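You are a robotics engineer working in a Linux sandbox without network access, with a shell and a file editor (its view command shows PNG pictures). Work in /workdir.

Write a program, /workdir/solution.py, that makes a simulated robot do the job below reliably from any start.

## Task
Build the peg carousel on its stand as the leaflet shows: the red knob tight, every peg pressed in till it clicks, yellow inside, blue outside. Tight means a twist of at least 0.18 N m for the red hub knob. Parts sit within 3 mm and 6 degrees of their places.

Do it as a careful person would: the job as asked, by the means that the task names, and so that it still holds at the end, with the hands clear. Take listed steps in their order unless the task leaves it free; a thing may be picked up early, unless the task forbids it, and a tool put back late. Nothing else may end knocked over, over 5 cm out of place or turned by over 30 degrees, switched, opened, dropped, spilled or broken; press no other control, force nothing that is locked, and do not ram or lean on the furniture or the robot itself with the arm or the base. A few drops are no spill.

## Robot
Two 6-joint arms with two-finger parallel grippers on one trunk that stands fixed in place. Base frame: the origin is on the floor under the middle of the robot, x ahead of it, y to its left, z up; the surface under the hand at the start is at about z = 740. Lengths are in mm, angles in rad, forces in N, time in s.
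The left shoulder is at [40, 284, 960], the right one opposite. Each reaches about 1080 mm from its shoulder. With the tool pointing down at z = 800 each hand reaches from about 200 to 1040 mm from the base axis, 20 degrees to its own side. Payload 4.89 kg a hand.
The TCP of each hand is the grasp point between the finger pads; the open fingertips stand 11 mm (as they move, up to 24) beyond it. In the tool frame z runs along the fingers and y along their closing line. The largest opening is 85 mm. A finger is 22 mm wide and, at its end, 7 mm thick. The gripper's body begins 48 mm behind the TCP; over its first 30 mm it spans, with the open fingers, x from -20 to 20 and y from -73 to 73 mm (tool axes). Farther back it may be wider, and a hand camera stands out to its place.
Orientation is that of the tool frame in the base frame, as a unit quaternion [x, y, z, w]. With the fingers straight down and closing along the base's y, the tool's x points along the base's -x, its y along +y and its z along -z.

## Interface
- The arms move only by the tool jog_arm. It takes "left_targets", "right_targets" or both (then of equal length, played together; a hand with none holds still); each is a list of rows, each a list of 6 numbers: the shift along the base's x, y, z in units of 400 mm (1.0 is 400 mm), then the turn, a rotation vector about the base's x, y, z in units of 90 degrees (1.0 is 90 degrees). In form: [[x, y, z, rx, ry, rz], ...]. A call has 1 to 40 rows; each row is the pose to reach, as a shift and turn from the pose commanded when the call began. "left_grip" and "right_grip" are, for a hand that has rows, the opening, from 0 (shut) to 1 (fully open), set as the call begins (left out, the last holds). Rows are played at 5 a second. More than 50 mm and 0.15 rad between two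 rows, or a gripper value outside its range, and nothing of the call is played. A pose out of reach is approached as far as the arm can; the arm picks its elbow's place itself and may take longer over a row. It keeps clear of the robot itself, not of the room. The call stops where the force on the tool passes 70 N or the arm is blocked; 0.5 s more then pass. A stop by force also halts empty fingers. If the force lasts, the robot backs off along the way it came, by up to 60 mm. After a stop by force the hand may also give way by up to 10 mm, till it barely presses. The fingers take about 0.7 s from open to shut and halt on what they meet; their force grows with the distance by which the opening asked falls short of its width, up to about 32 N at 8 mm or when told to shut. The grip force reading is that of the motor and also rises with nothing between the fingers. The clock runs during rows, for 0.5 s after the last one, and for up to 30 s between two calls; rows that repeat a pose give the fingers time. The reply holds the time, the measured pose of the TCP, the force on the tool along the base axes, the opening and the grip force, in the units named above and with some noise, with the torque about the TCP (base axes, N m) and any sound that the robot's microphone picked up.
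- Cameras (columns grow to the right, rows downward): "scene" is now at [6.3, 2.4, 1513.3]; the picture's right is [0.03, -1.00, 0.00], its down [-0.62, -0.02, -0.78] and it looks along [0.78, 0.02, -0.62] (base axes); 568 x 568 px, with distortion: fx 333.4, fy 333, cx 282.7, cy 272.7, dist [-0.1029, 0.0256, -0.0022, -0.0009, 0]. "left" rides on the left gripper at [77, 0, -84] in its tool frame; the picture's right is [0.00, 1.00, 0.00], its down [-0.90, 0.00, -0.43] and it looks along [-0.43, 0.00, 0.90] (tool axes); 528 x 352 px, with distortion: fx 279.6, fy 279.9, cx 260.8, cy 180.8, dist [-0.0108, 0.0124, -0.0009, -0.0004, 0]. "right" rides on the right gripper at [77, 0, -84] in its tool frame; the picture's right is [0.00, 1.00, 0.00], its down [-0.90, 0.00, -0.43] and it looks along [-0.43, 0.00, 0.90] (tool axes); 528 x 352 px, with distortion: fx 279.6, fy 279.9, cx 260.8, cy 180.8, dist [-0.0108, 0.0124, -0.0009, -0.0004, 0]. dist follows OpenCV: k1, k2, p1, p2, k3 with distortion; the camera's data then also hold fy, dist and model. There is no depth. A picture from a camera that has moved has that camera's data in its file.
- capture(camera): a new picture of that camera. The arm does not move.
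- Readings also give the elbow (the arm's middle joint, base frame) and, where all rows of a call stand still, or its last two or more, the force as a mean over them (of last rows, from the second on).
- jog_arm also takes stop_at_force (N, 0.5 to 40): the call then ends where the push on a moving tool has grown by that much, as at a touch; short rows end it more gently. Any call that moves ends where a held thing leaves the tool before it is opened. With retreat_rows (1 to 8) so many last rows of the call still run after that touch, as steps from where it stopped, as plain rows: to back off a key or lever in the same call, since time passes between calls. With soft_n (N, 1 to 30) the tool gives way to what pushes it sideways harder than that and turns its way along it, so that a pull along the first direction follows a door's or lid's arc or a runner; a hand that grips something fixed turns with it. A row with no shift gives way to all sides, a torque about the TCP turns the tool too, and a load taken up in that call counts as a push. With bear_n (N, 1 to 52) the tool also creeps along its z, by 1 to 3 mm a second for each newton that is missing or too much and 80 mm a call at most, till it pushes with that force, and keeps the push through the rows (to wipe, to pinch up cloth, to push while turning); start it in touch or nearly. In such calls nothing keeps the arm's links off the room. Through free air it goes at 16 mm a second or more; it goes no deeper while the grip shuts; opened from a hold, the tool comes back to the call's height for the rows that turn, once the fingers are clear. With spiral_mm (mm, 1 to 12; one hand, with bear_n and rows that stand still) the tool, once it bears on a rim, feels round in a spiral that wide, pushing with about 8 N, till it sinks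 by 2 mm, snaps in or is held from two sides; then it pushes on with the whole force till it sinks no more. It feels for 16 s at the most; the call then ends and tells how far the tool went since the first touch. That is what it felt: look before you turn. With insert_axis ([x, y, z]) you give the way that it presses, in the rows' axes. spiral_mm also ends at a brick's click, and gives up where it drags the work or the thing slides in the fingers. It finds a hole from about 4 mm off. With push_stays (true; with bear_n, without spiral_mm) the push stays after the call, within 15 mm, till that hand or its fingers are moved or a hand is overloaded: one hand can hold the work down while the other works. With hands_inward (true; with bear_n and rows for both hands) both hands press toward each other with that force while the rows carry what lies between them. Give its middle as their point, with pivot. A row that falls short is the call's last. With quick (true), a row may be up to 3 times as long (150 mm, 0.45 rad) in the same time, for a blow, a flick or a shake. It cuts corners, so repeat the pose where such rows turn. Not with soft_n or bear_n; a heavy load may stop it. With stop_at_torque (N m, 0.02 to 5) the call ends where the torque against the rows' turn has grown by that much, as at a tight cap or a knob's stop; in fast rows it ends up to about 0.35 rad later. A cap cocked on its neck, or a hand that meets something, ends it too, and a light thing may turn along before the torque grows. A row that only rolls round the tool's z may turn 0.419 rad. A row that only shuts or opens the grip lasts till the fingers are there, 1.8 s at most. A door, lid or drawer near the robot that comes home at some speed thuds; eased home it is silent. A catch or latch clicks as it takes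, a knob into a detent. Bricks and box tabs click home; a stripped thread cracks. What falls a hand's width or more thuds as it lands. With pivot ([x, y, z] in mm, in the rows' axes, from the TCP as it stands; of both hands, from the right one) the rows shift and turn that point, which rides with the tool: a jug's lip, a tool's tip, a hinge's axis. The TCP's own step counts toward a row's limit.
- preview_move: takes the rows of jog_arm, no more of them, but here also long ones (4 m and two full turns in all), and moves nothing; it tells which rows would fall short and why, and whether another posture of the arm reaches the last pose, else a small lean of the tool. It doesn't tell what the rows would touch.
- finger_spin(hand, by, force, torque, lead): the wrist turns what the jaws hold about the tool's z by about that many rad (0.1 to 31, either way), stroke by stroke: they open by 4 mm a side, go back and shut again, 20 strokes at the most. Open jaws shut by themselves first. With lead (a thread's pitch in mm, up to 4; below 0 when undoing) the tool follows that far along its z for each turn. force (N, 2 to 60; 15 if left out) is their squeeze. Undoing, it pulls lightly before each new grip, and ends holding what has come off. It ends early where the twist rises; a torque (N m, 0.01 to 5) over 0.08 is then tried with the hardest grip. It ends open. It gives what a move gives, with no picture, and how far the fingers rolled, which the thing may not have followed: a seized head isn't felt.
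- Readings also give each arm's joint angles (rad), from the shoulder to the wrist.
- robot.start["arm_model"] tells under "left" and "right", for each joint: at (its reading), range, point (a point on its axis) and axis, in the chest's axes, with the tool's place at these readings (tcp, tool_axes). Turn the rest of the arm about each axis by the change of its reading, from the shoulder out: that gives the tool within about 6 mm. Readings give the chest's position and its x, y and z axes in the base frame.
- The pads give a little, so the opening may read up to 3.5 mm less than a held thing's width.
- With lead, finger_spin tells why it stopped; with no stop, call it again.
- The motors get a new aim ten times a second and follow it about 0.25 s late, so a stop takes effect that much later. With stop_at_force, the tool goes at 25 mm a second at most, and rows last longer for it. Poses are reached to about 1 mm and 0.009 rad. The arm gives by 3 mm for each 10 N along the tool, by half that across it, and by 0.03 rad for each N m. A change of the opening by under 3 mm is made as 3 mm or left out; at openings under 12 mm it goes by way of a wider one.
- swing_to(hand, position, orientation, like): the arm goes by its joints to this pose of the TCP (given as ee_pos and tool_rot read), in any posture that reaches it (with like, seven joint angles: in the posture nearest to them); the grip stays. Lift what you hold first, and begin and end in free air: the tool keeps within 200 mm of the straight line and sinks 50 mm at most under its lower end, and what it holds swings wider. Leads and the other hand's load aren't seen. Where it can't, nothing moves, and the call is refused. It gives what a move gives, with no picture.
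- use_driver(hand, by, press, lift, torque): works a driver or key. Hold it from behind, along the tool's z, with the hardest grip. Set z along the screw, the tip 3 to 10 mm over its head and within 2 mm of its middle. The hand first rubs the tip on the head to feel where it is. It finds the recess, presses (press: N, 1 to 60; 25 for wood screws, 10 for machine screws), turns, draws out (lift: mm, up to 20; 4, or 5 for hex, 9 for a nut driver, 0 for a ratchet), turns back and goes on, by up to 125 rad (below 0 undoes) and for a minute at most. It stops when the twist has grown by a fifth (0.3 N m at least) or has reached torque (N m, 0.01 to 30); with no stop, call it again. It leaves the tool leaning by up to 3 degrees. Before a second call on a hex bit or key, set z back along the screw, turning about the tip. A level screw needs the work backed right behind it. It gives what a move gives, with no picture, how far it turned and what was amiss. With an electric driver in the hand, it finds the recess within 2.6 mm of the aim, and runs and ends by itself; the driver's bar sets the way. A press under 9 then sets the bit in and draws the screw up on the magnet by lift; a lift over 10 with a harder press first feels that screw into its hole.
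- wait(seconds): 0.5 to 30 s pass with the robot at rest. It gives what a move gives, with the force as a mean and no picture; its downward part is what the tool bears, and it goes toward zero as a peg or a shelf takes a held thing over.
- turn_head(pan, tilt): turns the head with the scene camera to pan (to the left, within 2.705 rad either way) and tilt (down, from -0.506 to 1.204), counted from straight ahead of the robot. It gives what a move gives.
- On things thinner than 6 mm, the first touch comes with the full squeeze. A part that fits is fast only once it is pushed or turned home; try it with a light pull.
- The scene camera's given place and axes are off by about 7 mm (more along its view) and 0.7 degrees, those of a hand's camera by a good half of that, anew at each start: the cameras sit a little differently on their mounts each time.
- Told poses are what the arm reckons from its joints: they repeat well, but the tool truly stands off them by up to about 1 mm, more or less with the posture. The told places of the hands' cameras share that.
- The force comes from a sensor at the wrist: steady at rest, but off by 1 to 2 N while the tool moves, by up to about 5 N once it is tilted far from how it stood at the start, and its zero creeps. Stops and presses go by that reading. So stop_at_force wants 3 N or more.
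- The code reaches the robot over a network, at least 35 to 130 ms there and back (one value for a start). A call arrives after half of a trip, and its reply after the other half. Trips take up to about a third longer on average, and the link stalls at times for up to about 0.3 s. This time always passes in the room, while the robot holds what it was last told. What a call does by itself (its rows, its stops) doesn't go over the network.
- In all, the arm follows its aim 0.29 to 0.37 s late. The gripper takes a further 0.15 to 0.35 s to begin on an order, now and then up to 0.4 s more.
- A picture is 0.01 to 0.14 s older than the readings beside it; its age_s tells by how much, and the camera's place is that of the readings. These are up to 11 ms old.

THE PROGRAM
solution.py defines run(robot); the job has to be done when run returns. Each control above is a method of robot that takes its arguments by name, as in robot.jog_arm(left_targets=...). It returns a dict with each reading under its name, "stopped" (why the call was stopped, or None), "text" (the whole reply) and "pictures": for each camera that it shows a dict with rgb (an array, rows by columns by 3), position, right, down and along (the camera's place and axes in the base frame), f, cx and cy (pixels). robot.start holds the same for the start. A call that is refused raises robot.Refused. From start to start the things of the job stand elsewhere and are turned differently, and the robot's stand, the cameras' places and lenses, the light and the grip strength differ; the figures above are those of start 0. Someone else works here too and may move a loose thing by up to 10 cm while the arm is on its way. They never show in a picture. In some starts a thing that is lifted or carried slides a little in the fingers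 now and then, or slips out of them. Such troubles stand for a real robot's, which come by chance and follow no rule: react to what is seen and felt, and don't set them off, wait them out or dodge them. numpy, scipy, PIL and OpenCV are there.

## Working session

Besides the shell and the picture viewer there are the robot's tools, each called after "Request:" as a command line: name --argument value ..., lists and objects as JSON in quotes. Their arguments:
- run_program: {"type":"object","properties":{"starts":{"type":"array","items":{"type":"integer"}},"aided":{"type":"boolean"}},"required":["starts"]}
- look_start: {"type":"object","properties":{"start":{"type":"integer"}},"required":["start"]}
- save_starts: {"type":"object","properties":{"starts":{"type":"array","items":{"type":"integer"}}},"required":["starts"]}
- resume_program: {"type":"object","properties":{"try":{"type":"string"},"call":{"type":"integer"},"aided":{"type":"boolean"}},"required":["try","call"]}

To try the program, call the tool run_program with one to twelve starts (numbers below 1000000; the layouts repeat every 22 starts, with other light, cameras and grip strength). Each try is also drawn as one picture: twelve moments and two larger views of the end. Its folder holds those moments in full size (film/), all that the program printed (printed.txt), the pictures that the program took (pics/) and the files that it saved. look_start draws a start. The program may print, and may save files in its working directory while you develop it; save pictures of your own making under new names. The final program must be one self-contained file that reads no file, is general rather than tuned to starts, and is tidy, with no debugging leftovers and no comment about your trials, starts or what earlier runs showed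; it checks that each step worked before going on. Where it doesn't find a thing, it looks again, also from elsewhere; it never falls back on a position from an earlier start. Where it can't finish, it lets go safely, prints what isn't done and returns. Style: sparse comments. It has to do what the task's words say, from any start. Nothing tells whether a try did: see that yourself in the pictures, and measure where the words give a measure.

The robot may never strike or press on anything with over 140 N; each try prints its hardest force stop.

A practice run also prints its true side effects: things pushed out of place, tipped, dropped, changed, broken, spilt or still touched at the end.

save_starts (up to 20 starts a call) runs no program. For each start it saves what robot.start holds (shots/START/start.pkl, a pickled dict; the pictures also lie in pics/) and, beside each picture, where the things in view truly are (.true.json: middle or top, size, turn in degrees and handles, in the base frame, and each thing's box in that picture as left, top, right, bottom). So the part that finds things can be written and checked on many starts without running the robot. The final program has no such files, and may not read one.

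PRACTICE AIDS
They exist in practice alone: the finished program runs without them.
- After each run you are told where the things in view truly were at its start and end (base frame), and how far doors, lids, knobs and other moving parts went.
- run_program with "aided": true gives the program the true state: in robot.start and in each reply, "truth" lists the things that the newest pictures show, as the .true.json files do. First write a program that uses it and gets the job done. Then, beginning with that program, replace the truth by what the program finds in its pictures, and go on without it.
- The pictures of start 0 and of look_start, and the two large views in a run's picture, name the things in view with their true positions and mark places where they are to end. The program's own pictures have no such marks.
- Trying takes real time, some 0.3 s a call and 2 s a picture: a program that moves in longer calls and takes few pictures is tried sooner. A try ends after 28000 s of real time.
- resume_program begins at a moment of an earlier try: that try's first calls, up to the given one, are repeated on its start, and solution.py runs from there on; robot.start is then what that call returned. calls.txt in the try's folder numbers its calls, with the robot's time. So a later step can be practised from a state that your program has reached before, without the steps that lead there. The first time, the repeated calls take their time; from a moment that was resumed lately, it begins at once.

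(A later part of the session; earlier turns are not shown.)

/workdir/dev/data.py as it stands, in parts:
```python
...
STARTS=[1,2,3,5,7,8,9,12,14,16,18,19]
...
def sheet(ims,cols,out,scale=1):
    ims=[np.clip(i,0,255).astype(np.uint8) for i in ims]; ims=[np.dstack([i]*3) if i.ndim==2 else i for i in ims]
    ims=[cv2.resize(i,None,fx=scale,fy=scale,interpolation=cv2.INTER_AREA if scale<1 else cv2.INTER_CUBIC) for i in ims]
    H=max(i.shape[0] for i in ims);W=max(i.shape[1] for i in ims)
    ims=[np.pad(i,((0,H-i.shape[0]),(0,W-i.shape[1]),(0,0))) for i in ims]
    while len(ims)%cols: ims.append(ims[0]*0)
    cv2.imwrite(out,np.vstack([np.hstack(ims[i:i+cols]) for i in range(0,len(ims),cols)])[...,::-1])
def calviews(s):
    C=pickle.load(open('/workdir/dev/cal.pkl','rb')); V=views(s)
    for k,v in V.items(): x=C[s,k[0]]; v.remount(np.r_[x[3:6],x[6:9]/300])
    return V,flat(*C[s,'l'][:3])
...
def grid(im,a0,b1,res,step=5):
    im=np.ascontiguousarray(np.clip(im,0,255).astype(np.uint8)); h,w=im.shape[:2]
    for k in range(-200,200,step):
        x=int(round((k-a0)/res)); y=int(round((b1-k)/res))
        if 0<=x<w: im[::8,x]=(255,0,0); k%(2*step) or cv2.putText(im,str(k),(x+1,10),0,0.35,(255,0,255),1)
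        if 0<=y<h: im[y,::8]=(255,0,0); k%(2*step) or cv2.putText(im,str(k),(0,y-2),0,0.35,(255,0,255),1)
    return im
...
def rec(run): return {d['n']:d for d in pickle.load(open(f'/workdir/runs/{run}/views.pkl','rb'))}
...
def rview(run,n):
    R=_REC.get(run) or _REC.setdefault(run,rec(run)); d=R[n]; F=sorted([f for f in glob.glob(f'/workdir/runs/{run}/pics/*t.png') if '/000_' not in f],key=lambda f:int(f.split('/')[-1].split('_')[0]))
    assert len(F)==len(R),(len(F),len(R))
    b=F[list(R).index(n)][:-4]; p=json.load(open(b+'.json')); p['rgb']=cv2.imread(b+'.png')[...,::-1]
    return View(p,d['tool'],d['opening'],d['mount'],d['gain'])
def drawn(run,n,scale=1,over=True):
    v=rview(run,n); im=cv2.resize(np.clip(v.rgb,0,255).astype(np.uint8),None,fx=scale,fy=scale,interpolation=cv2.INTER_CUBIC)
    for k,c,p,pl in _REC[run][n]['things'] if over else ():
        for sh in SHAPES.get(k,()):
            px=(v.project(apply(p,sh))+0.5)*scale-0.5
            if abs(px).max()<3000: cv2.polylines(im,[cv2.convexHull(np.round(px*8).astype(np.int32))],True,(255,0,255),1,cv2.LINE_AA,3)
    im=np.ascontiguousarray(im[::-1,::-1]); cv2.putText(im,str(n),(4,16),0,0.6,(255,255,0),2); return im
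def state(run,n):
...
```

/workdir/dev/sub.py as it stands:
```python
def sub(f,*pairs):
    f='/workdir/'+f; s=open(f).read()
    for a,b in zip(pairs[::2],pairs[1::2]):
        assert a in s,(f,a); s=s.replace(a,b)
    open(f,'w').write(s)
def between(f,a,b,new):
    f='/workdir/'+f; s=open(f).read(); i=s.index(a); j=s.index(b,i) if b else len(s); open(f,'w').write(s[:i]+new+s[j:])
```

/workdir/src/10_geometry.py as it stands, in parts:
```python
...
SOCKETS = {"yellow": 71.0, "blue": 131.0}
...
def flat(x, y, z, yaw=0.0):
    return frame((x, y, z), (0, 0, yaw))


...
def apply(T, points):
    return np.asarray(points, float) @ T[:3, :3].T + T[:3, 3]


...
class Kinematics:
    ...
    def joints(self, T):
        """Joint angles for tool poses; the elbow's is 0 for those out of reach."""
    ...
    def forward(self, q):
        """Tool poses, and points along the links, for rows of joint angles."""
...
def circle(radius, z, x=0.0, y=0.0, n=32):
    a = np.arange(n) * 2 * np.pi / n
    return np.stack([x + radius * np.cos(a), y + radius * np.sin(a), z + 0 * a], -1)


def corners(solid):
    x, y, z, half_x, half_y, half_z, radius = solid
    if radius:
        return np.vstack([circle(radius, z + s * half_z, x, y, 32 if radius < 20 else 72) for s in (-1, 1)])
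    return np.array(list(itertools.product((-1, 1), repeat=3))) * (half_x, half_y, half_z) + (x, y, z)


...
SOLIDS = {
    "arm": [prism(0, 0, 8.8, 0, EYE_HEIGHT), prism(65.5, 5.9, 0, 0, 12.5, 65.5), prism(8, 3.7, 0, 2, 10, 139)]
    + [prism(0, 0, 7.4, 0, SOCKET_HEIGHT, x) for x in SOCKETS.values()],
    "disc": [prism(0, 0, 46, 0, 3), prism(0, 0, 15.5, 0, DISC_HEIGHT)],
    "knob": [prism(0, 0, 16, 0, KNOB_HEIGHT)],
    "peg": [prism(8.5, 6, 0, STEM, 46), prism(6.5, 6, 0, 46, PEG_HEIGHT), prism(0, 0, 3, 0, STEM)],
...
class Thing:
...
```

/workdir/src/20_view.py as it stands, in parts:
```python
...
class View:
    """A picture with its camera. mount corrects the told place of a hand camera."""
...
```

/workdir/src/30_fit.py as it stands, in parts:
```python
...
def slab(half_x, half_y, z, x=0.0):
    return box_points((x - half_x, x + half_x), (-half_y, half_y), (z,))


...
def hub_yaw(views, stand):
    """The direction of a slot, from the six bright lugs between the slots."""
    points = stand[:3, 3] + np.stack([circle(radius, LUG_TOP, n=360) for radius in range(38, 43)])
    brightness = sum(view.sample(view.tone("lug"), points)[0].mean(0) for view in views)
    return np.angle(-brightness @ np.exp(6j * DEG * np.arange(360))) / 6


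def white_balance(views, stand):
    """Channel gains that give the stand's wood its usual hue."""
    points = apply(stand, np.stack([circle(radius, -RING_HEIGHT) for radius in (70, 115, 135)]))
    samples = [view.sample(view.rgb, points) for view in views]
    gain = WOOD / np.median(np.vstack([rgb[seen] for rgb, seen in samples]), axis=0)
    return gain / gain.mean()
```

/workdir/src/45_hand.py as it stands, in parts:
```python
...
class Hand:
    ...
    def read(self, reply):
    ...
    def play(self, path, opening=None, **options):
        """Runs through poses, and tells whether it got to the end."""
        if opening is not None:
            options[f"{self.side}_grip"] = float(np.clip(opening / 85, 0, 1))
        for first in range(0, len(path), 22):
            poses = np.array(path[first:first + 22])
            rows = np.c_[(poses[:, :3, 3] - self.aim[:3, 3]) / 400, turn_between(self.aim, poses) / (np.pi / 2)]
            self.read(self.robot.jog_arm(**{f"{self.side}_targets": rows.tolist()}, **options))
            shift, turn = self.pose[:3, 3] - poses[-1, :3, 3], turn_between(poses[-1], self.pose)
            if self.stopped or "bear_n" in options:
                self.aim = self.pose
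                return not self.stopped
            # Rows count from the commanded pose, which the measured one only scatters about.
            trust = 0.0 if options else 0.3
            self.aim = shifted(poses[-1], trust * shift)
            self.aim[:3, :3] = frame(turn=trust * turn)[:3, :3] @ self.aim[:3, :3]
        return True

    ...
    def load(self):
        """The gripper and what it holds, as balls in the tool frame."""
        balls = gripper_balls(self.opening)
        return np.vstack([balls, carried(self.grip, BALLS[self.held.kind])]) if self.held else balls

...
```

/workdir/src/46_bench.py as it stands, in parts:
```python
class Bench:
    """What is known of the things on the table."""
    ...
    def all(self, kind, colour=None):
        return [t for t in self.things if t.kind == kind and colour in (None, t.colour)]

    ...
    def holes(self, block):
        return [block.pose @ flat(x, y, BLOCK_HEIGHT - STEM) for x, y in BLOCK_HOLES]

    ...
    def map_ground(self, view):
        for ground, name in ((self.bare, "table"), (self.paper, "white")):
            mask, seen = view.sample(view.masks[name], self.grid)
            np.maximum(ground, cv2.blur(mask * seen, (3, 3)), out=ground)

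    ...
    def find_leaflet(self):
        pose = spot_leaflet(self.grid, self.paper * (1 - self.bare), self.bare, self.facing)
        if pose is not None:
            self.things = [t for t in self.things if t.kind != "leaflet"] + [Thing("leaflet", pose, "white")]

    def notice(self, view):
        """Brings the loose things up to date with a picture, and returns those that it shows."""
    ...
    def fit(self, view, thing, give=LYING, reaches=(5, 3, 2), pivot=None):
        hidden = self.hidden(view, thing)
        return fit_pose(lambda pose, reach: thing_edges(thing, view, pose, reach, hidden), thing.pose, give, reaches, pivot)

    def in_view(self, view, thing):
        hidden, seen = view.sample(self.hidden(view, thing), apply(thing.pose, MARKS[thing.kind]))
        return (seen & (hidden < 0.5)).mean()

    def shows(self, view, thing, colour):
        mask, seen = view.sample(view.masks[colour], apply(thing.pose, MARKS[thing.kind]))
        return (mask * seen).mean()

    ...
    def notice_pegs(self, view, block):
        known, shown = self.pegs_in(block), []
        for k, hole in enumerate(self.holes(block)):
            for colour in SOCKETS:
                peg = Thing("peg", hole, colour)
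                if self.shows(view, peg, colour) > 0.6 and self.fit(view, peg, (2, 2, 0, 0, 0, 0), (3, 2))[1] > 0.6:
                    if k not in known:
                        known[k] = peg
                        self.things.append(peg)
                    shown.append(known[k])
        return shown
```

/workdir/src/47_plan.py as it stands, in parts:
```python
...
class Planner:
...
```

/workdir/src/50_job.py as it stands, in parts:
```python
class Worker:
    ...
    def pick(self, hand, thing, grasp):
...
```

View /workdir/runs/010_start0/film.png

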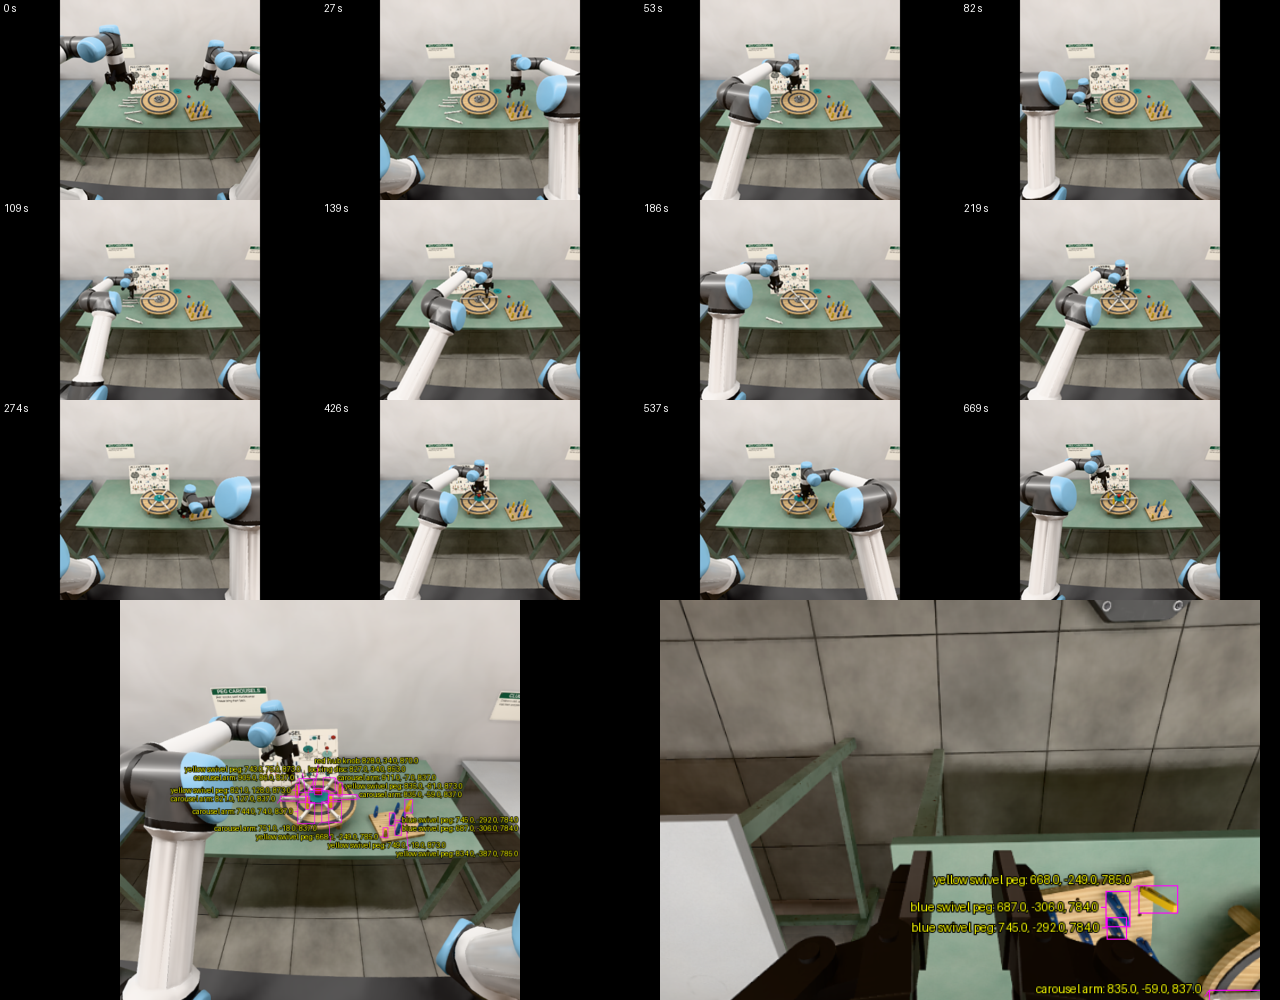

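```bash
cd /workdir && grep -nE "SETBACK|notice|=====|recover|drag|REFUSED|HEIGHT|fing " runs/010_start0/log.txt | cut -c1-260; echo; grep -nE "SETBACK|notice|recover|drag|REFUSED|fing |cpu" runs/010_start19/log.txt | cut -c1-260
```

```text
19:  15   27.4    notice ['block'] 8 loose {'arm': 0, 'disc': 0, 'knob': 0, 'peg': 8}
22:  17   29.8    notice ['knob'] 0 loose {'arm': 0, 'disc': 0, 'knob': 1, 'peg': 8}
25:  19   32.2    notice ['disc', 'knob'] 0 loose {'arm': 0, 'disc': 1, 'knob': 1, 'peg': 8}
45:  36   67.4    notice ['arm', 'arm', 'arm'] 0 loose {'arm': 3, 'disc': 1, 'knob': 1, 'peg': 8}
48:  38   69.7    notice ['arm', 'arm', 'arm', 'arm', 'arm'] 0 loose {'arm': 6, 'disc': 1, 'knob': 1, 'peg': 8}
51:  40   72.1    notice ['arm', 'arm', 'arm'] 0 loose {'arm': 6, 'disc': 1, 'knob': 1, 'peg': 8}
52:  40   72.1 fit_arm =====
72:  52   93.7    lower HEIGHT 0.1 
78:  55   96.9 fit_arm =====
98:  67  119.5    lower HEIGHT 0.1 
104:  70  122.2 fit_arm =====
123:  81  141.2    lower HEIGHT 0.3 
129:  84  143.9 fit_arm =====
149:  96  164.9    lower HEIGHT 0.2 
155:  99  167.6 fit_arm =====
176: 112  193.7    lower HEIGHT 0.1 
182: 115  196.4 fit_arm =====
204: 129  222.7    lower HEIGHT 0.1 
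210: 132  225.4 fit_disc =====
233: 146  254.8    lower HEIGHT -0.6 
239: 149  258.1 start_knob =====
258: 160  277.2    lower HEIGHT -0.0 
282: 175  305.6    lower HEIGHT 12.8 
286: 178  367.3     fing l 0 {'by': 12.5, 'torque': 0.3, 'lead': 1.25} p [827.6, 32.5, 894.9] F [1.0, 0.4, 0.7] o 48.2 fingers rolled: 12.497 | strokes: 6
290: 181  426.1     fing l 0 {'by': 12.5, 'torque': 0.3, 'lead': 1.25} p [827.9, 32.3, 890.9] F [0.2, 0.0, -0.4] o 48.2 fingers rolled: 12.497 | strokes: 6
294: 184  484.0     fing l 0 {'by': 12.5, 'torque': 0.3, 'lead': 1.25} p [828.2, 32.5, 890.2] F [0.1, 0.7, 0.3] o 48.2 fingers rolled: 12.497 | strokes: 6
298: 187  501.7     fing l 0 {'by': 12.5, 'torque': 0.3, 'lead': 1.25} p [827.9, 32.2, 888.5] F [0.4, 0.6, 0.0] o 49.0 fingers rolled: 0.611 | strokes: 2 | stopped: the twist at the wrist rose to the torque asked for
321: 193  509.7 fit_peg =====
344: 207  536.3    lower HEIGHT 6.0 
357: 219  549.1 fit_peg =====
360: 220  554.3 SETBACK in pick the right hand was held up
361: 220  554.3 SETBACK in fit_peg the right hand was held up
362: 220  554.3 recover 
365: 222  557.0 fit_peg =====
386: 234  573.6    lower HEIGHT 6.0 
399: 246  586.4 fit_peg =====
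402: 247  591.6 SETBACK in pick the right hand was held up
403: 247  591.6 SETBACK in fit_peg the right hand was held up
404: 247  591.6 recover 
407: 249  594.3 fit_peg =====
428: 261  613.1    lower HEIGHT 6.3 
439: 271  624.0 fit_peg =====
462: 285  654.0    lower HEIGHT 6.3 
474: 296  665.8 fit_peg =====
475: 296  665.8 SETBACK in fit_peg no yellow peg is within reach
476: 296  665.8 recover 
479: 298  668.8 fit_peg =====
480: 298  668.8 SETBACK in fit_peg no yellow peg is within reach
481: 298  668.8 recover 
482: 298  668.8 fit_peg =====
483: 298  668.8 SETBACK in fit_peg no yellow peg is within reach
484: 298  668.8 recover 
485: 298  668.8 fit_peg =====
486: 298  668.8 SETBACK in fit_peg no yellow peg is within reach
487: 298  668.8 recover 
488: 298  668.8 fit_peg =====
489: 298  668.8 SETBACK in fit_peg no yellow peg is within reach

19:  15   27.5    notice ['block'] 9 loose {'arm': 0, 'disc': 0, 'knob': 0, 'peg': 9}
22:  17   29.9    notice ['disc', 'knob', 'block'] 12 loose {'arm': 0, 'disc': 1, 'knob': 1, 'peg': 12}
25:  19   32.5    notice ['disc', 'knob'] 0 loose {'arm': 0, 'disc': 1, 'knob': 1, 'peg': 12}
45:  36   67.4    notice ['arm', 'arm', 'arm', 'arm'] 0 loose {'arm': 4, 'disc': 1, 'knob': 1, 'peg': 12}
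48:  38   69.7    notice ['arm', 'arm', 'arm', 'arm', 'arm'] 0 loose {'arm': 6, 'disc': 1, 'knob': 1, 'peg': 12}
51:  40   74.9    notice ['arm'] 0 loose {'arm': 6, 'disc': 1, 'knob': 1, 'peg': 12}
284: 178  364.3     fing l 0 {'by': 12.5, 'torque': 0.3, 'lead': 1.25} p [819.1, 38.6, 896.8] F [-0.3, 0.2, 0.0] o 47.9 fingers rolled: 12.497 | strokes: 6
288: 181  419.7     fing l 0 {'by': 12.5, 'torque': 0.3, 'lead': 1.25} p [818.2, 39.5, 890.9] F [-0.2, 0.4, 0.5] o 47.3 fingers rolled: 12.497 | strokes: 6
292: 184  476.5     fing l 0 {'by': 12.5, 'torque': 0.3, 'lead': 1.25} p [818.3, 40.1, 889.2] F [0.1, 0.7, 0.3] o 48.3 fingers rolled: 12.497 | strokes: 6
296: 187  492.1     fing l 0 {'by': 12.5, 'torque': 0.3, 'lead': 1.25} p [818.9, 38.6, 889.3] F [-0.2, 0.7, -0.1] o 47.9 fingers rolled: 0.332 | strokes: 2 | stopped: the twist at the wrist rose to the torque asked for
359: 221  545.6 SETBACK in pick the right hand was held up
360: 221  545.6 SETBACK in fit_peg the right hand was held up
361: 221  545.6 recover 
537: 344  730.2 SETBACK in pick the right hand was held up
538: 344  730.2 SETBACK in fit_peg the right hand was held up
539: 344  730.2 recover 
545: 347  734.5 SETBACK in pick the right hand was held up
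546: 347  734.5 SETBACK in fit_peg the right hand was held up
547: 347  734.5 recover 
588: 375  774.6 SETBACK in pick the right hand was held up
589: 375  774.6 SETBACK in fit_peg the right hand was held up
590: 375  774.6 recover 
779: 498  967.8 cpu 14
```

```bash
cd /workdir && sed -n 321,365p runs/010_start0/log.txt | cut -c1-330; sed -n 399,404p runs/010_start0/log.txt | cut -c1-400; echo; sed -n 210,275p runs/010_start0/log.txt | cut -c1-250
```

```text
 193  509.7 fit_peg =====
 193  509.7 pick right yellow peg [ 767.27 -390.6   746.  ] rpy[  0.    0.  -78.1] grasp [-0.   0.  68.2] rpy[180.   0. 180.]
 194  515.1     jog_ l 22  p [423.7, 557.6, 1107.6] F [0.1, 0.8, -0.6] o 85.3 
 195  516.5     jog_ l 3  p [400.0, 560.4, 1100.0] F [0.5, 0.4, -0.1] o 85.3 
 196  520.6     jog_ r 17 {'right_grip': 0.28} p [767.0, -390.8, 856.1] F [-0.6, 0.2, 0.0] o 24.5 
 197  520.6    look right 
 197  520.6    fit_pose share 1.00 moved [3.33 0.43 0.  ] rpy[ 0.  0. -0.] 
 198  521.6     jog_ r 1  p [767.8, -394.0, 855.9] F [-1.3, -0.1, 0.2] o 24.5 
 199  524.1     jog_ r 3 {'stop_at_force': 8} p [768.2, -394.0, 814.4] F [-0.8, 0.3, 0.8] o 24.5 
 200  525.6     jog_ r 1 {'right_grip': 0.0} p [768.2, -394.0, 814.3] F [-0.9, 0.2, 0.5] o 11.9 
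 201  525.6    look right 
 201  525.6    fit_pose share 0.95 moved [-0.09 -0.36  0.  ] rpy[ 0.  0. -0.] 
 202  527.1     jog_ r 3  p [768.5, -393.9, 831.3] F [-0.8, 0.2, 0.2] o 11.9 
 202  527.1 offer [749.42 -20.54 834.8 ] rpy[ 0.   0.  34.6]
 203  532.3     jog_ r 22  p [749.8, -19.8, 940.1] F [-1.2, -0.1, -0.4] o 11.9 
 204  534.0     jog_ r 5  p [749.6, -20.0, 919.9] F [-0.7, 0.4, 0.3] o 11.9 
 205  534.0    look right 
 205  534.0    fit_pose share 0.78 moved [-0.88  0.64  0.  ] rpy[ 0.  0. -0.] 
 205  534.0 check_grip 
 205  534.0    fit_pose share 0.87 moved [-0.43 -0.13  0.  ] rpy[0. 0. 0.] 
 205  534.0    fit_pose share 0.95 moved [0.1  0.11 0.  ] rpy[0. 0. 0.] 
 206  535.1     jog_ r 1  p [749.7, -19.1, 915.5] F [-1.5, 0.5, 0.1] o 11.9 
 207  536.3     jog_ r 1 {'stop_at_force': 5} p [749.4, -19.0, 909.1] F [-0.5, 0.6, -1.5] o 11.9 stopped in row 1 (right hand): FORCE
 207  536.3    lower HEIGHT 6.0 
 208  537.3     jog_ r 1  p [749.4, -19.0, 908.7] F [-1.2, 0.2, -0.1] o 11.9 
 209  538.2     jog_ r 1  p [749.4, -19.0, 908.7] F [-1.8, 0.3, 4.4] o 11.9 
 210  539.2     jog_ r 1  p [749.4, -19.0, 908.7] F [-2.1, -0.1, 8.2] o 11.9 
 211  540.1     jog_ r 1  p [749.4, -19.0, 908.7] F [-2.9, -0.6, 11.3] o 11.9 
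 212  541.1     jog_ r 1  p [749.7, -19.0, 908.4] F [-3.5, -0.9, 14.6] o 11.9 
 213  542.0     jog_ r 1  p [749.7, -19.0, 908.0] F [-3.9, -0.5, 16.9] o 11.9 
 214  543.0     jog_ r 1  p [749.8, -18.9, 907.5] F [-4.2, -1.4, 20.1] o 11.9 
 215  543.9     jog_ r 1  p [749.8, -18.8, 907.1] F [-4.8, -1.4, 22.2] o 11.9 
 216  544.8     jog_ r 1  p [749.7, -18.9, 903.2] F [-3.8, -1.3, 19.0] o 11.9 heard: snap
 217  545.8     jog_ r 1  p [749.6, -18.9, 903.2] F [-1.5, -0.6, 16.7] o 11.9 
 218  547.5     jog_ r 1 {'right_grip': 0.28} p [749.7, -18.9, 903.2] F [-1.0, 0.5, 0.4] o 24.1 
 219  549.1     jog_ r 4  p [748.6, -19.8, 936.8] F [-0.7, 0.4, 0.0] o 24.1 
 219  549.1 fit_peg =====
 219  549.1 pick right yellow peg [ 697.83 -352.11  746.  ] rpy[  0.    0.  -78.1] grasp [-0.   0.  68.2] rpy[180.   0. 180.]
 220  554.3     jog_ r 22 {'right_grip': 0.28} p [697.5, -352.1, 850.0] F [-1.1, 0.6, 0.6] o 24.1 
 220  554.3 SETBACK in pick the right hand was held up
 220  554.3 SETBACK in fit_peg the right hand was held up
 220  554.3 recover 
 221  555.7     jog_ r 1 {'right_grip': 0.38} p [697.5, -352.0, 850.1] F [-1.3, 0.5, 0.5] o 32.0 
 222  557.0     jog_ r 3  p [697.6, -352.4, 880.4] F [-1.1, 0.6, -0.4] o 32.0 
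 222  557.0 fit_peg =====
 246  586.4 fit_peg =====
 246  586.4 pick right yellow peg [ 804.5  -276.45  746.  ] rpy[  0.    0.  -78.1] grasp [-0.   0.  68.2] rpy[180.   0. 180.]
 247  591.6     jog_ r 22 {'right_grip': 0.28} p [804.3, -277.0, 849.4] F [-1.1, -0.3, 0.5] o 24.1 
 247  591.6 SETBACK in pick the right hand was held up
 247  591.6 SETBACK in fit_peg the right hand was held up
 247  591.6 recover 

 132  225.4 fit_disc =====
 132  225.4 pick right teal disc [1083.08 -161.56  740.  ] rpy[ 0.   0.  11.5] grasp [-8.51 -1.69 29.24] rpy[ 180.    45.  -168.8]
 133  230.7     jog_ l 22  p [504.6, 555.9, 1121.4] F [0.7, 0.5, 0.0] o 20.2 
 134  232.6     jog_ l 6  p [399.8, 559.9, 1099.9] F [0.7, 0.6, 0.1] o 20.2 
 135  237.8     jog_ r 22 {'right_grip': 0.52} p [1029.6, -284.4, 880.2] F [0.1, -0.9, -1.2] o 44.3 
 136  239.6     jog_ r 5 {'right_grip': 0.52} p [1043.8, -178.0, 803.1] F [0.7, -1.4, -0.8] o 44.3 
 137  239.6    look right 
 137  239.6    fit_pose share 0.68 moved [-0.7   0.09  0.  ] rpy[0. 0. 0.] 
 138  240.6     jog_ r 1  p [1042.8, -178.1, 802.8] F [0.5, -1.2, -1.2] o 44.3 
 139  243.3     jog_ r 3 {'stop_at_force': 8} p [1074.7, -165.2, 771.0] F [0.1, -1.4, -1.3] o 44.3 the right forearm leant on something, up to 6 N
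 140  244.8     jog_ r 1 {'right_grip': 0.0} p [1074.7, -165.1, 771.6] F [1.2, -1.5, 2.5] o 32.0 the right forearm leant on something, up to 9 N
 141  244.8    look right 
 141  244.8    fit_pose share 0.22 moved [-0.06 -0.55  0.  ] rpy[0. 0. 0.] 
 142  246.6     jog_ r 5  p [1074.7, -164.9, 805.6] F [0.1, -1.2, -2.1] o 32.0 
 142  246.6 offer [827.8   32.85 845.  ] rpy[ 0.   0.  16.4]
 143  251.4     jog_ r 20  p [820.4, 29.1, 912.4] F [0.3, -1.8, -1.6] o 32.0 
 144  251.4    look right 
 144  251.4    fit_pose share 0.44 moved [-0.98 -0.14  0.  ] rpy[ 0.  0. -0.] 
 144  251.4 check_grip 
 144  251.4    fit_pose share 0.56 moved [-0.33  0.12  0.  ] rpy[0. 0. 0.] 
 144  251.4    fit_pose share 0.77 moved [ 0.87  0.35 -0.89] rpy[-0.1  0.3  0. ] 
 145  252.5     jog_ r 1  p [818.3, 29.1, 907.3] F [0.8, -1.7, -1.7] o 32.0 
 146  254.8     jog_ r 2 {'stop_at_force': 5} p [818.9, 28.8, 876.8] F [0.7, -1.1, -0.6] o 32.0 stopped in row 2 (right hand): FORCE
 146  254.8    lower HEIGHT -0.6 
 146  254.8 leave 
 147  256.2     jog_ r 1 {'right_grip': 0.52} p [818.9, 28.8, 876.8] F [0.0, -1.8, -1.0] o 43.9 
 148  258.1     jog_ r 5  p [788.3, 12.9, 910.1] F [0.7, -1.7, -1.9] o 43.9 
 149  258.1    look right 
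 149  258.1    fit_pose share 0.81 moved [ 0.53 -0.2   0.  ] rpy[0. 0. 0.] 
 149  258.1 start_knob =====
 149  258.1 pick right red knob [ 973.06 -270.28  740.  ] rpy[ 0.  0. 11.] grasp [-1.5   0.   29.15] rpy[180.   5. 180.]
 150  262.5     jog_ r 17 {'right_grip': 0.53} p [969.0, -271.3, 799.0] F [-0.6, 0.2, -0.3] o 43.9 
 151  262.5    look right 
 151  262.5    fit_pose share 0.58 moved [-1.58  0.03  0.  ] rpy[0. 0. 0.] 
 152  263.5     jog_ r 1  p [967.1, -271.4, 799.3] F [-0.1, -0.2, -0.1] o 43.9 
 153  265.5     jog_ r 2 {'stop_at_force': 8} p [970.1, -271.3, 769.4] F [-0.6, -0.1, 0.0] o 43.9 
 154  267.7     jog_ r 1 {'right_grip': 0.0} p [970.0, -271.3, 769.2] F [-0.4, -0.2, 0.1] o 32.4 
 155  267.7    look right 
 155  267.7    fit_pose share 0.44 moved [-0.51 -1.05  0.  ] rpy[0. 0. 0.] 
 156  269.1     jog_ r 3  p [969.8, -271.3, 790.2] F [-0.3, -0.1, -0.6] o 32.4 
 156  269.1 set_down [ 676.87 -176.81  740.  ] rpy[0. 0. 0.]
 157  274.3     jog_ r 22  p [676.0, -176.5, 790.4] F [-0.7, 0.1, 0.0] o 32.4 
 158  275.2     jog_ r 1  p [676.1, -176.5, 790.4] F [-0.6, 0.1, 0.0] o 32.4 
 159  275.2    look right 
 159  275.2 check_grip 
 159  275.2    fit_pose share 0.58 moved [ 0.    0.16 -0.  ] rpy[-0.  0.  0.] 
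 159  275.2    fit_pose share 0.56 moved [ 2.55  0.05 -1.9 ] rpy[ 0. -2. -0.] 
 160  277.2     jog_ r 2 {'stop_at_force': 4} p [675.8, -176.3, 769.2] F [-0.5, 0.2, 0.9] o 32.4 stopped in row 2 (right hand): FORCE
 160  277.2    lower HEIGHT -0.0 
 161  278.6     jog_ r 1 {'right_grip': 0.53} p [675.8, -176.3, 769.2] F [-0.3, 0.1, 0.0] o 45.7 
 162  279.9     jog_ r 3  p [673.4, -176.5, 799.5] F [-0.6, 0.4, -0.5] o 45.7 
 162  279.9 pick left red knob [ 676.87 -176.81  740.  ] rpy[0. 0. 0.] grasp [-0.    0.   28.27] rpy[180.    0.  146.2]
 163  284.7     jog_ r 20  p [399.9, -559.3, 1100.1] F [-0.3, 0.4, -0.7] o 45.7 
 164  289.9     jog_ l 22 {'left_grip': 0.53} p [749.9, 91.4, 1007.3] F [-0.4, 1.0, -0.5] o 44.6 
 165  293.5     jog_ l 14 {'left_grip': 0.53} p [677.4, -177.2, 798.2] F [0.2, 0.4, 0.4] o 44.6 
 166  293.5    look left 
 166  293.5    fit_pose share 0.60 moved [1.39 0.02 0.  ] rpy[0. 0. 0.] 
 167  294.5     jog_ l 1  p [678.8, -177.1, 798.4] F [0.9, 0.6, 0.0] o 44.6 
 168  296.4     jog_ l 2 {'stop_at_force': 8} p [678.7, -177.1, 768.1] F [0.4, 0.2, 0.2] o 44.6 
 169  298.5     jog_ l 1 {'left_grip': 0.0} p [678.7, -177.1, 768.3] F [0.7, 0.6, 0.7] o 32.4 
 170  298.5    look left 
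 170  298.5    fit_pose share 0.61 moved [0.11 0.18 0.  ] rpy[0. 0. 0.] 
 171  299.9     jog_ l 3  p [678.7, -176.6, 789.7] F [0.4, 0.9, -1.1] o 32.4 
 171  299.9 offer [826.87  33.19 861.  ] rpy[ 0.   0.  16.4]
 172  303.4     jog_ l 14  p [826.9, 32.6, 910.1] F [0.8, 0.8, -0.3] o 32.4 
 173  303.4    look left 
```

```bash
cd /workdir && cat > dev/t8.py <<'E'
exec(open('dev/data.py').read())
ims=[]
for run,n in (('010_start0',15),('010_start19',15),('010_start19',17)):
    B,P,h=state(run,n); v=rview(run,n); B.notice(v); blk=B.all('block')[0]
    for k,hole in enumerate(B.holes(blk)):
        o=[]
        for c in SOCKETS:
            peg=Thing('peg',hole,c); o.append((B.shows(v,peg,c),B.fit(v,peg,(2,2,0,0,0,0),(3,2))[1],B.in_view(v,peg)))
        print(k,np.array(max(o)),end=' ')
    print(); ims.append(v.rgb[::-1,::-1])
sheet(ims,2,'/tmp/a.png',1.4)
E
python3 dev/t8.py
```

```text
0 [0.32 0.98 1.  ] 1 [0.9  0.98 1.  ] 2 [0.67 0.97 1.  ] 3 [0.93 0.98 1.  ] 4 [0.51 0.98 1.  ] 5 [0.98 0.98 1.  ] 6 [0.97 0.99 1.  ] 7 [0.92 0.99 1.  ] 8 [0.2  0.88 0.3 ] 9 [1. 1. 1.] 10 [1.   0.97 1.  ] 11 [0. 0. 0.] 
0 [0.93 0.96 1.  ] 1 [1. 1. 1.] 2 [0.79 0.97 1.  ] 3 [0.99 1.   1.  ] 4 [0.72 1.   1.  ] 5 [0.85 0.95 1.  ] 6 [0.98 0.85 1.  ] 7 [0.35 0.97 0.4 ] 8 [0.   0.89 0.  ] 9 [1. 1. 1.] 10 [1. 1. 1.] 11 [0. 0. 0.] 
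0 [0.89 0.96 1.  ] 1 [0.94 0.93 1.  ] 2 [0.92 1.   1.  ] 3 [0.71 0.98 1.  ] 4 [1. 1. 1.] 5 [0.98 0.98 1.  ] 6 [0.77 0.77 1.  ] 7 [1. 1. 1.] 8 [0.84 0.97 1.  ] 9 [0.97 0.97 1.  ] 10 [0.97 0.97 1.  ] 11 [1.   0.99 1.  ] 
```

View /tmp/a.png

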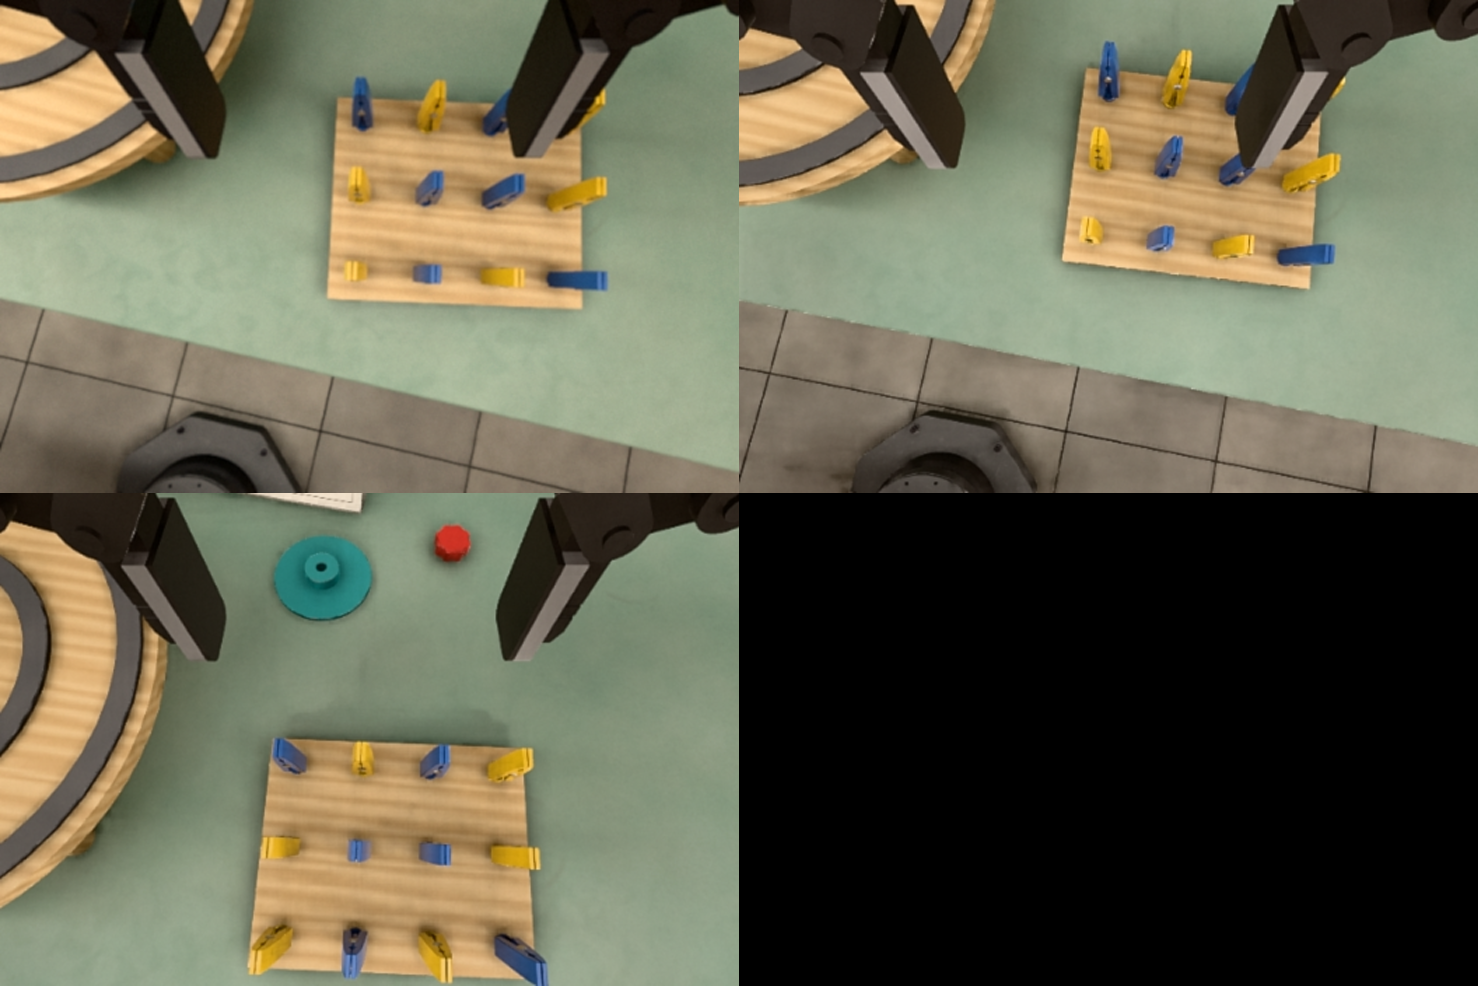

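```bash
cd /workdir && python3 - <<'E'
import sys; sys.path.insert(0,'dev')
from sub import *
sub('src/46_bench.py','if self.shows(view, peg, colour) > 0.6 and self.fit(view, peg, (2, 2, 0, 0, 0, 0), (3, 2))[1] > 0.6:',
 'plain = self.shows(view, peg, colour) > 0.2 and self.in_view(view, peg) > 0.5\n                if plain and self.fit(view, peg, (2, 2, 0, 0, 0, 0), (3, 2))[1] > 0.75:')
sub('src/45_hand.py','trust = 0.0 if options else 0.3','trust = 0.3 * (not options and np.linalg.norm(self.force) < 3.5)')
E
timeout 500 python3 dev/t7.py 5 7 3 1 2>&1 | cut -c1-250
```

```text
5 {'arm': 6, 'disc': 1, 'knob': 1, 'block': 1, 'leaflet': 1} 5 5 2.6s
    arm None l0(1) l0(2) l0(3) l0(4) l0(6) l0(14) 0.2s
    disc None r-35(87) 0.1s
[1061.21  -82.31  740.  ]
here 0 reach [] free []
here 1 reach [-55, -50, -45, 45, 50] free []
between 0 reach [-55, -50, -45, -40, -35, -30, -25, -20, -15, -10, -5, 0, 5, 10, 15, 20, 25, 30, 35, 40, 45, 50] free [-55, -50, -45, -40, -35, -30, -25, -20, -15, -10, -5, 0, 5, 10, 15, 20, 25, 30, 35, 40, 45, 50]
between 1 reach [-55, -50, -45, -40, -35, -30, -25, -20, -15, -10, -5, 0, 5, 10, 15, 20, 25, 30, 35, 40, 45, 50] free [-55, -50, -45, -40, -35, -30, -25, -20, -15, -10, -5, 0, 5, 10, 15, 20, 25, 30, 35, 40, 45, 50]
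there 0 reach [0] free [0]
there 1 reach [] free []
    knob None STUCK1 51.0s
    peg yellow r0(1) r10(26) l15(37) r25(57) r40(89) 0.2s
    peg blue r0(1) r0(5) r15(37) l25(58) via:r0(17) l0(5) 0.3s
7 {'arm': 6, 'disc': 1, 'knob': 1, 'block': 1, 'leaflet': 1} 6 6 2.6s
    arm None l0(4) l0(4) l0(5) l0(6) l0(10) l40(90) 0.3s
    disc None r15(34) 0.1s
    knob None via:r0(6) l0(0) 0.3s
    peg yellow r0(1) l0(1) l0(2) r0(2) l15(37) r30(67) 0.3s
[ 790.56 -117.26  746.  ]
here 0 reach [-55, -50, -45, -40, -35, -30, -25, -20, -15, -10, -5, 5, 10, 15, 20, 25, 30, 35, 40, 45, 50] free []
here 1 reach [-55, -50, -45, -40, -35, -30, -25, -20, -15, -10, -5, 0, 5, 10, 15, 20, 25, 30, 35, 40, 45, 50] free []
between 0 reach [-55, -50, -45, -40, -35, -30, -25, -20, -15, -10, -5, 0, 5, 10, 15, 20, 25, 30, 35, 40, 45, 50] free [-55, -50, -45, -40, -35, -30, -25, -20, -15, -10, -5, 0, 5, 10, 15, 20, 25, 30, 35, 40, 45, 50]
between 1 reach [-55, -50, -45, -40, -35, -30, -25, -20, -15, -10, -5, 0, 5, 10, 15, 20, 25, 30, 35, 40, 45, 50] free [-55, -50, -45, -40, -35, -30, -25, -20, -15, -10, -5, 0, 5, 10, 15, 20, 25, 30, 35, 40, 45, 50]
there 0 reach [30, 35, 40, 45, 50] free [30, 35, 40, 45, 50]
there 1 reach [-55, -50, -45, 45, 50] free [-55, -50, -45, 45, 50]
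    peg blue r0(1) r0(2) r0(2) l5(15) l25(58) STUCK1 7.1s
3 {'arm': 6, 'disc': 1, 'knob': 1, 'block': 1, 'leaflet': 1} 6 5 2.4s
    arm None l0(4) l0(7) l0(10) r0(11) l10(28) STUCK1 0.3s
    disc None r5(15) 0.0s
    knob None via:r10(23) r0(0) 0.3s
    peg yellow r0(1) r0(2) r0(2) l0(6) r10(26) r15(36) 0.3s
    peg blue r0(1) r0(2) r0(2) l10(29) r20(48) 0.3s
1 {'arm': 6, 'disc': 1, 'knob': 1, 'block': 1, 'leaflet': 1} 6 6 2.5s
    arm None r0(4) l0(16) l-10(31) l-15(42) STUCK2 0.3s
    disc None r5(12) 0.0s
    knob None r0(0) 0.0s
    peg yellow r0(1) r0(1) r0(2) r0(2) r0(2) r0(2) 0.3s
    peg blue r0(1) r0(2) r0(2) r0(2) r0(2) r10(25) 0.3s
```

```bash
cd /workdir && cat >> dev/data.py <<'E'
class Rb: pass
def bench_of(s):
    V,H=calviews(s); rb=Rb(); rb.start=pickle.load(open(f'/workdir/shots/{s}/start.pkl','rb'))
    H=H@flat(0,0,0,hub_yaw([v for k,v in V.items() if 'cal' in k],H))
    for side in 'lr':
        g=white_balance([v for k,v in V.items() if 'cal' in k and k[0]==side],H)
        for k,v in V.items():
            if k[0]==side: v.rgb*=np.float32(g)
    B=Bench(H); P=Planner(B,[Hand(rb,x) for x in('left','right')])
    for k,v in V.items(): B.notice(v) if 'sur' in k else B.map_ground(v)
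    B.find_leaflet(); return B,P,V
COL=dict(white=(255,255,255),teal=(0,200,200),red=(255,40,40),blue=(60,90,255),yellow=(255,230,0),wood=(200,150,80))
def top(B,label='',sc=0.5):
    W,Hh=int(1300*sc),int(850*sc); ys,xs=np.meshgrid(650-np.arange(W)/sc,1350-np.arange(Hh)/sc)
    bare=View.pick(B.bare,(np.stack([xs,ys],-1)-B.grid[0,0,:2])[...,::-1]/4); im=np.ascontiguousarray((bare[...,None]*(40,80,50)).astype(np.uint8))
    px=lambda p:np.round(np.c_[(650-p[:,1])*sc,(1350-p[:,0])*sc]).astype(np.int32)
    for y in(-420,420):
        for r in (900,1000,1100): cv2.circle(im,tuple(px(np.array([[60,y]]))[0].tolist()),int(r*sc),(70,70,70),1)
    for t in B.things:
        for s in SOLIDS[t.kind][:1 if t.kind=='leaflet' else 9]: cv2.polylines(im,[cv2.convexHull(px(apply(t.pose,corners(s))))],True,COL[t.colour],1)
    cv2.putText(im,str(label),(5,20),0,0.7,(255,255,0),2); return im
E
cat > dev/t9.py <<'E'
exec(open('dev/data.py').read())
sheet([top(bench_of(s)[0],s,0.38) for s in STARTS],3,'/tmp/a.png')
E
python3 dev/t9.py
```

```text
(no output)
```

View /tmp/a.png

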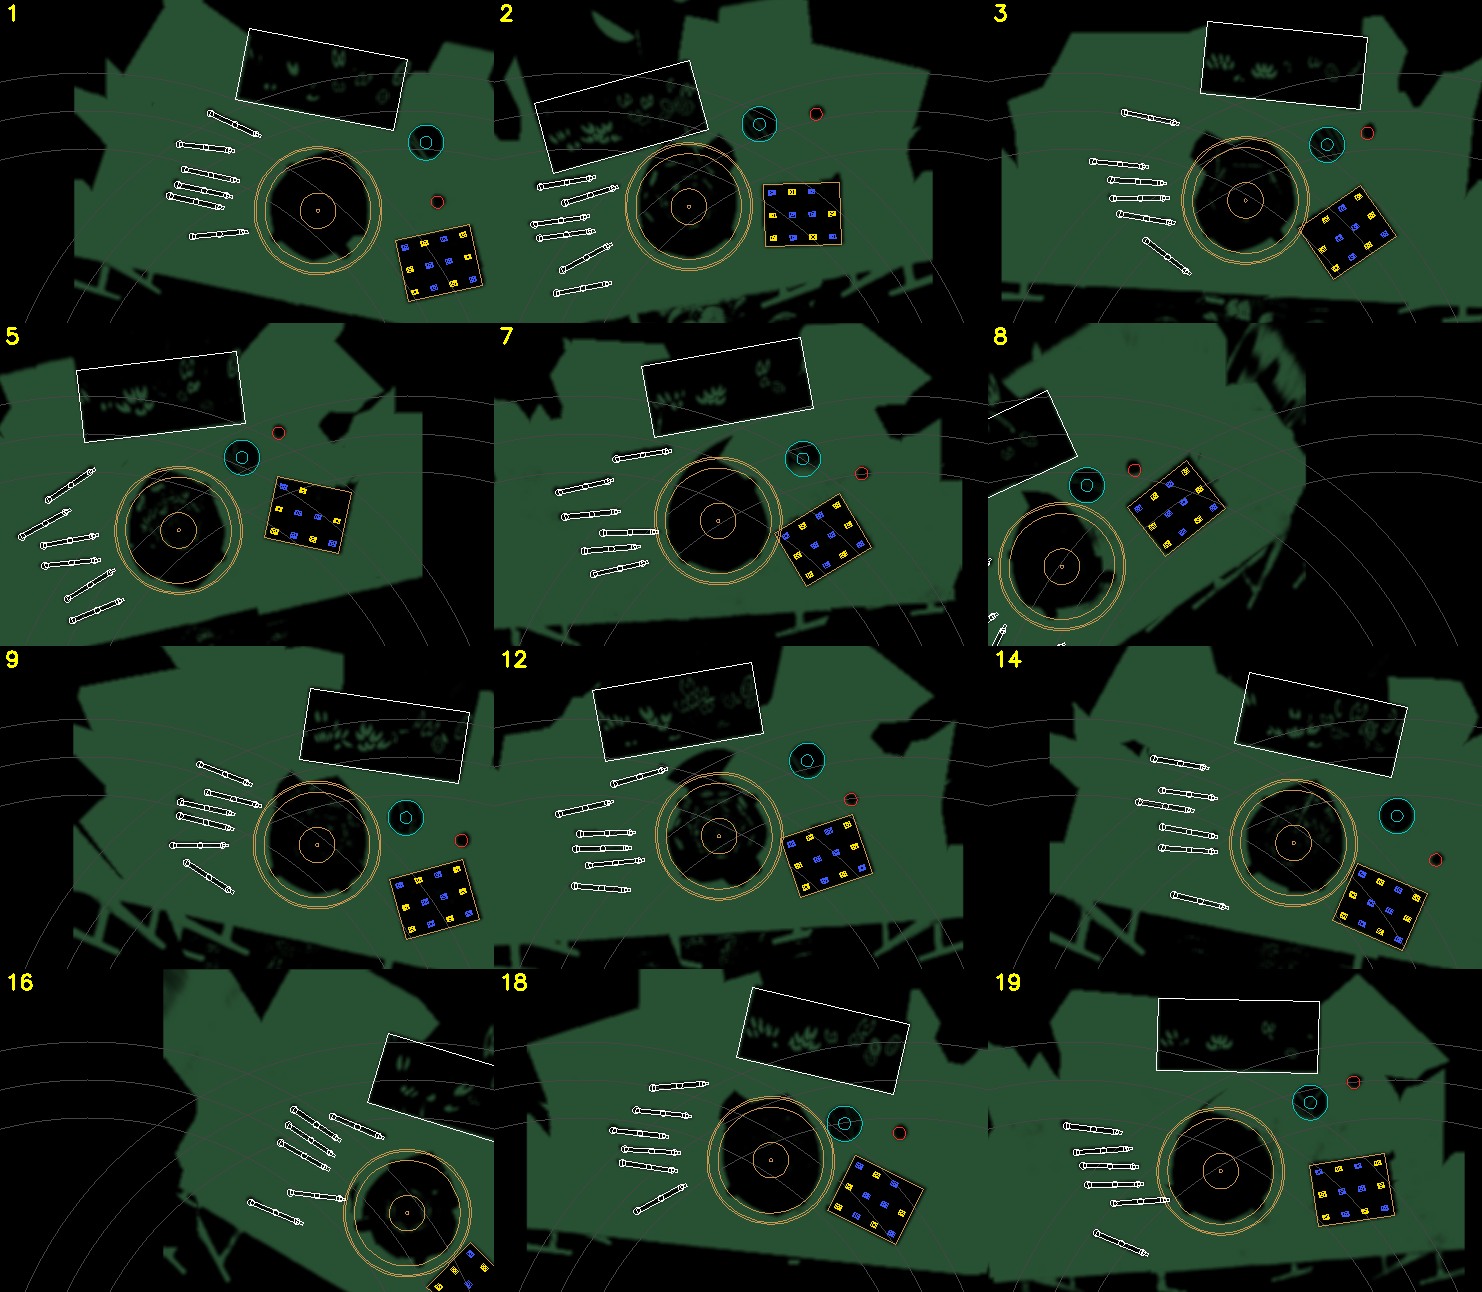

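```bash
cd /workdir && cat > dev/t8.py <<'E'
exec(open('dev/data.py').read())
B,P,h=state('010_start0',141); blk=B.all('block')[0]
for n in (137,141):
    T=rec('010_start0')[n]['tool']; q=h.kin.joints(T); pts=h.kin.forward(q)[1][0]; print(q); print(pts[[0,6,8,10]])
    segs={'fore':(pts[0],pts[6]),'w1':(pts[6],pts[8]),'w2':(pts[8],pts[10])}
    for k,hole in enumerate(B.holes(blk)):
        top_=apply(hole,slab(3,6,76)); d={nm:np.linalg.norm(np.linspace(a,b,100)[:,None]-top_,axis=2).min().round() for nm,(a,b) in segs.items()}
        if min(d.values())<75: print(k,hole[:3,3],*[f'{a} {b}' for a,b in d.items()])
sheet([drawn('010_start0',n,1.3,1) for n in (166,197)],2,'/tmp/a.png')
E
python3 dev/t8.py; ls runs/010_start0/film; python3 -c "
import pickle; d=pickle.load(open('shots/0/start.pkl','rb')); print(d['arm_model']['right'])"
```

```text
[ 0.05  1.29  0.74  2.79  1.33 -0.25]
[[ 467.98 -399.27 1077.24]
 [ 819.52 -381.42  904.71]
 [ 812.72 -247.59  904.71]
 [ 885.16 -243.91  973.55]]
[ 0.06  1.48  0.42  2.66  1.34 -0.24]
[[ 482.27 -393.08  999.84]
 [ 852.62 -369.47  873.55]
 [ 844.09 -235.74  873.55]
 [ 916.48 -231.13  942.39]]
2 [ 793.77 -225.57  746.  ] fore 158.0 w1 68.0 w2 68.0
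5 [ 804.5  -276.45  746.  ] fore 112.0 w1 63.0 w2 72.0
8 [ 815.24 -327.33  746.  ] fore 72.0 w1 59.0 w2 104.0
11 [ 825.98 -378.21  746.  ] fore 56.0 w1 56.0 w2 148.0
00_0s.png
01_27s.png
02_53s.png
03_82s.png
04_109s.png
05_139s.png
06_186s.png
07_219s.png
08_274s.png
09_426s.png
10_537s.png
11_669s.png
{'at': [0.02705, 0.24051, 0.0, 1.46957, 1.71025, 1.57027, 0.02653], 'range': [[-2.96706, 2.96706], [-1.65806, 1.95477], [0.0, 0.0], [0.03491, 2.86234], [-1.15192, 4.76475], [-2.96706, 2.96706], [-3.05433, 3.05433]], 'point': [[60.0, -420.0, 0.0], [56.3, -282.1, 0.0], [56.3, -282.1, 0.0], [161.0, -410.3, 412.8], [549.0, -399.8, 358.4], [545.6, -272.8, 358.4], [645.6, -270.1, 258.4]], 'axis': [[0.0, 0.0, 1.0], [-0.027, 0.9996, 0.0], [0.0, 0.0, 0.0], [-0.027, 0.9996, 0.0], [0.027, -0.9996, 0.0], [-0.9996, -0.027, -0.0002], [0.0002, 0.0006, -1.0]], 'slides': [False, False, False, False, False, False, False], 'tcp': [645.6, -270.0, 116.4], 'tool_axes': [[-1.0, -0.0005, -0.0002], [-0.0005, 1.0, 0.0006], [0.0002, 0.0006, -1.0]]}
```

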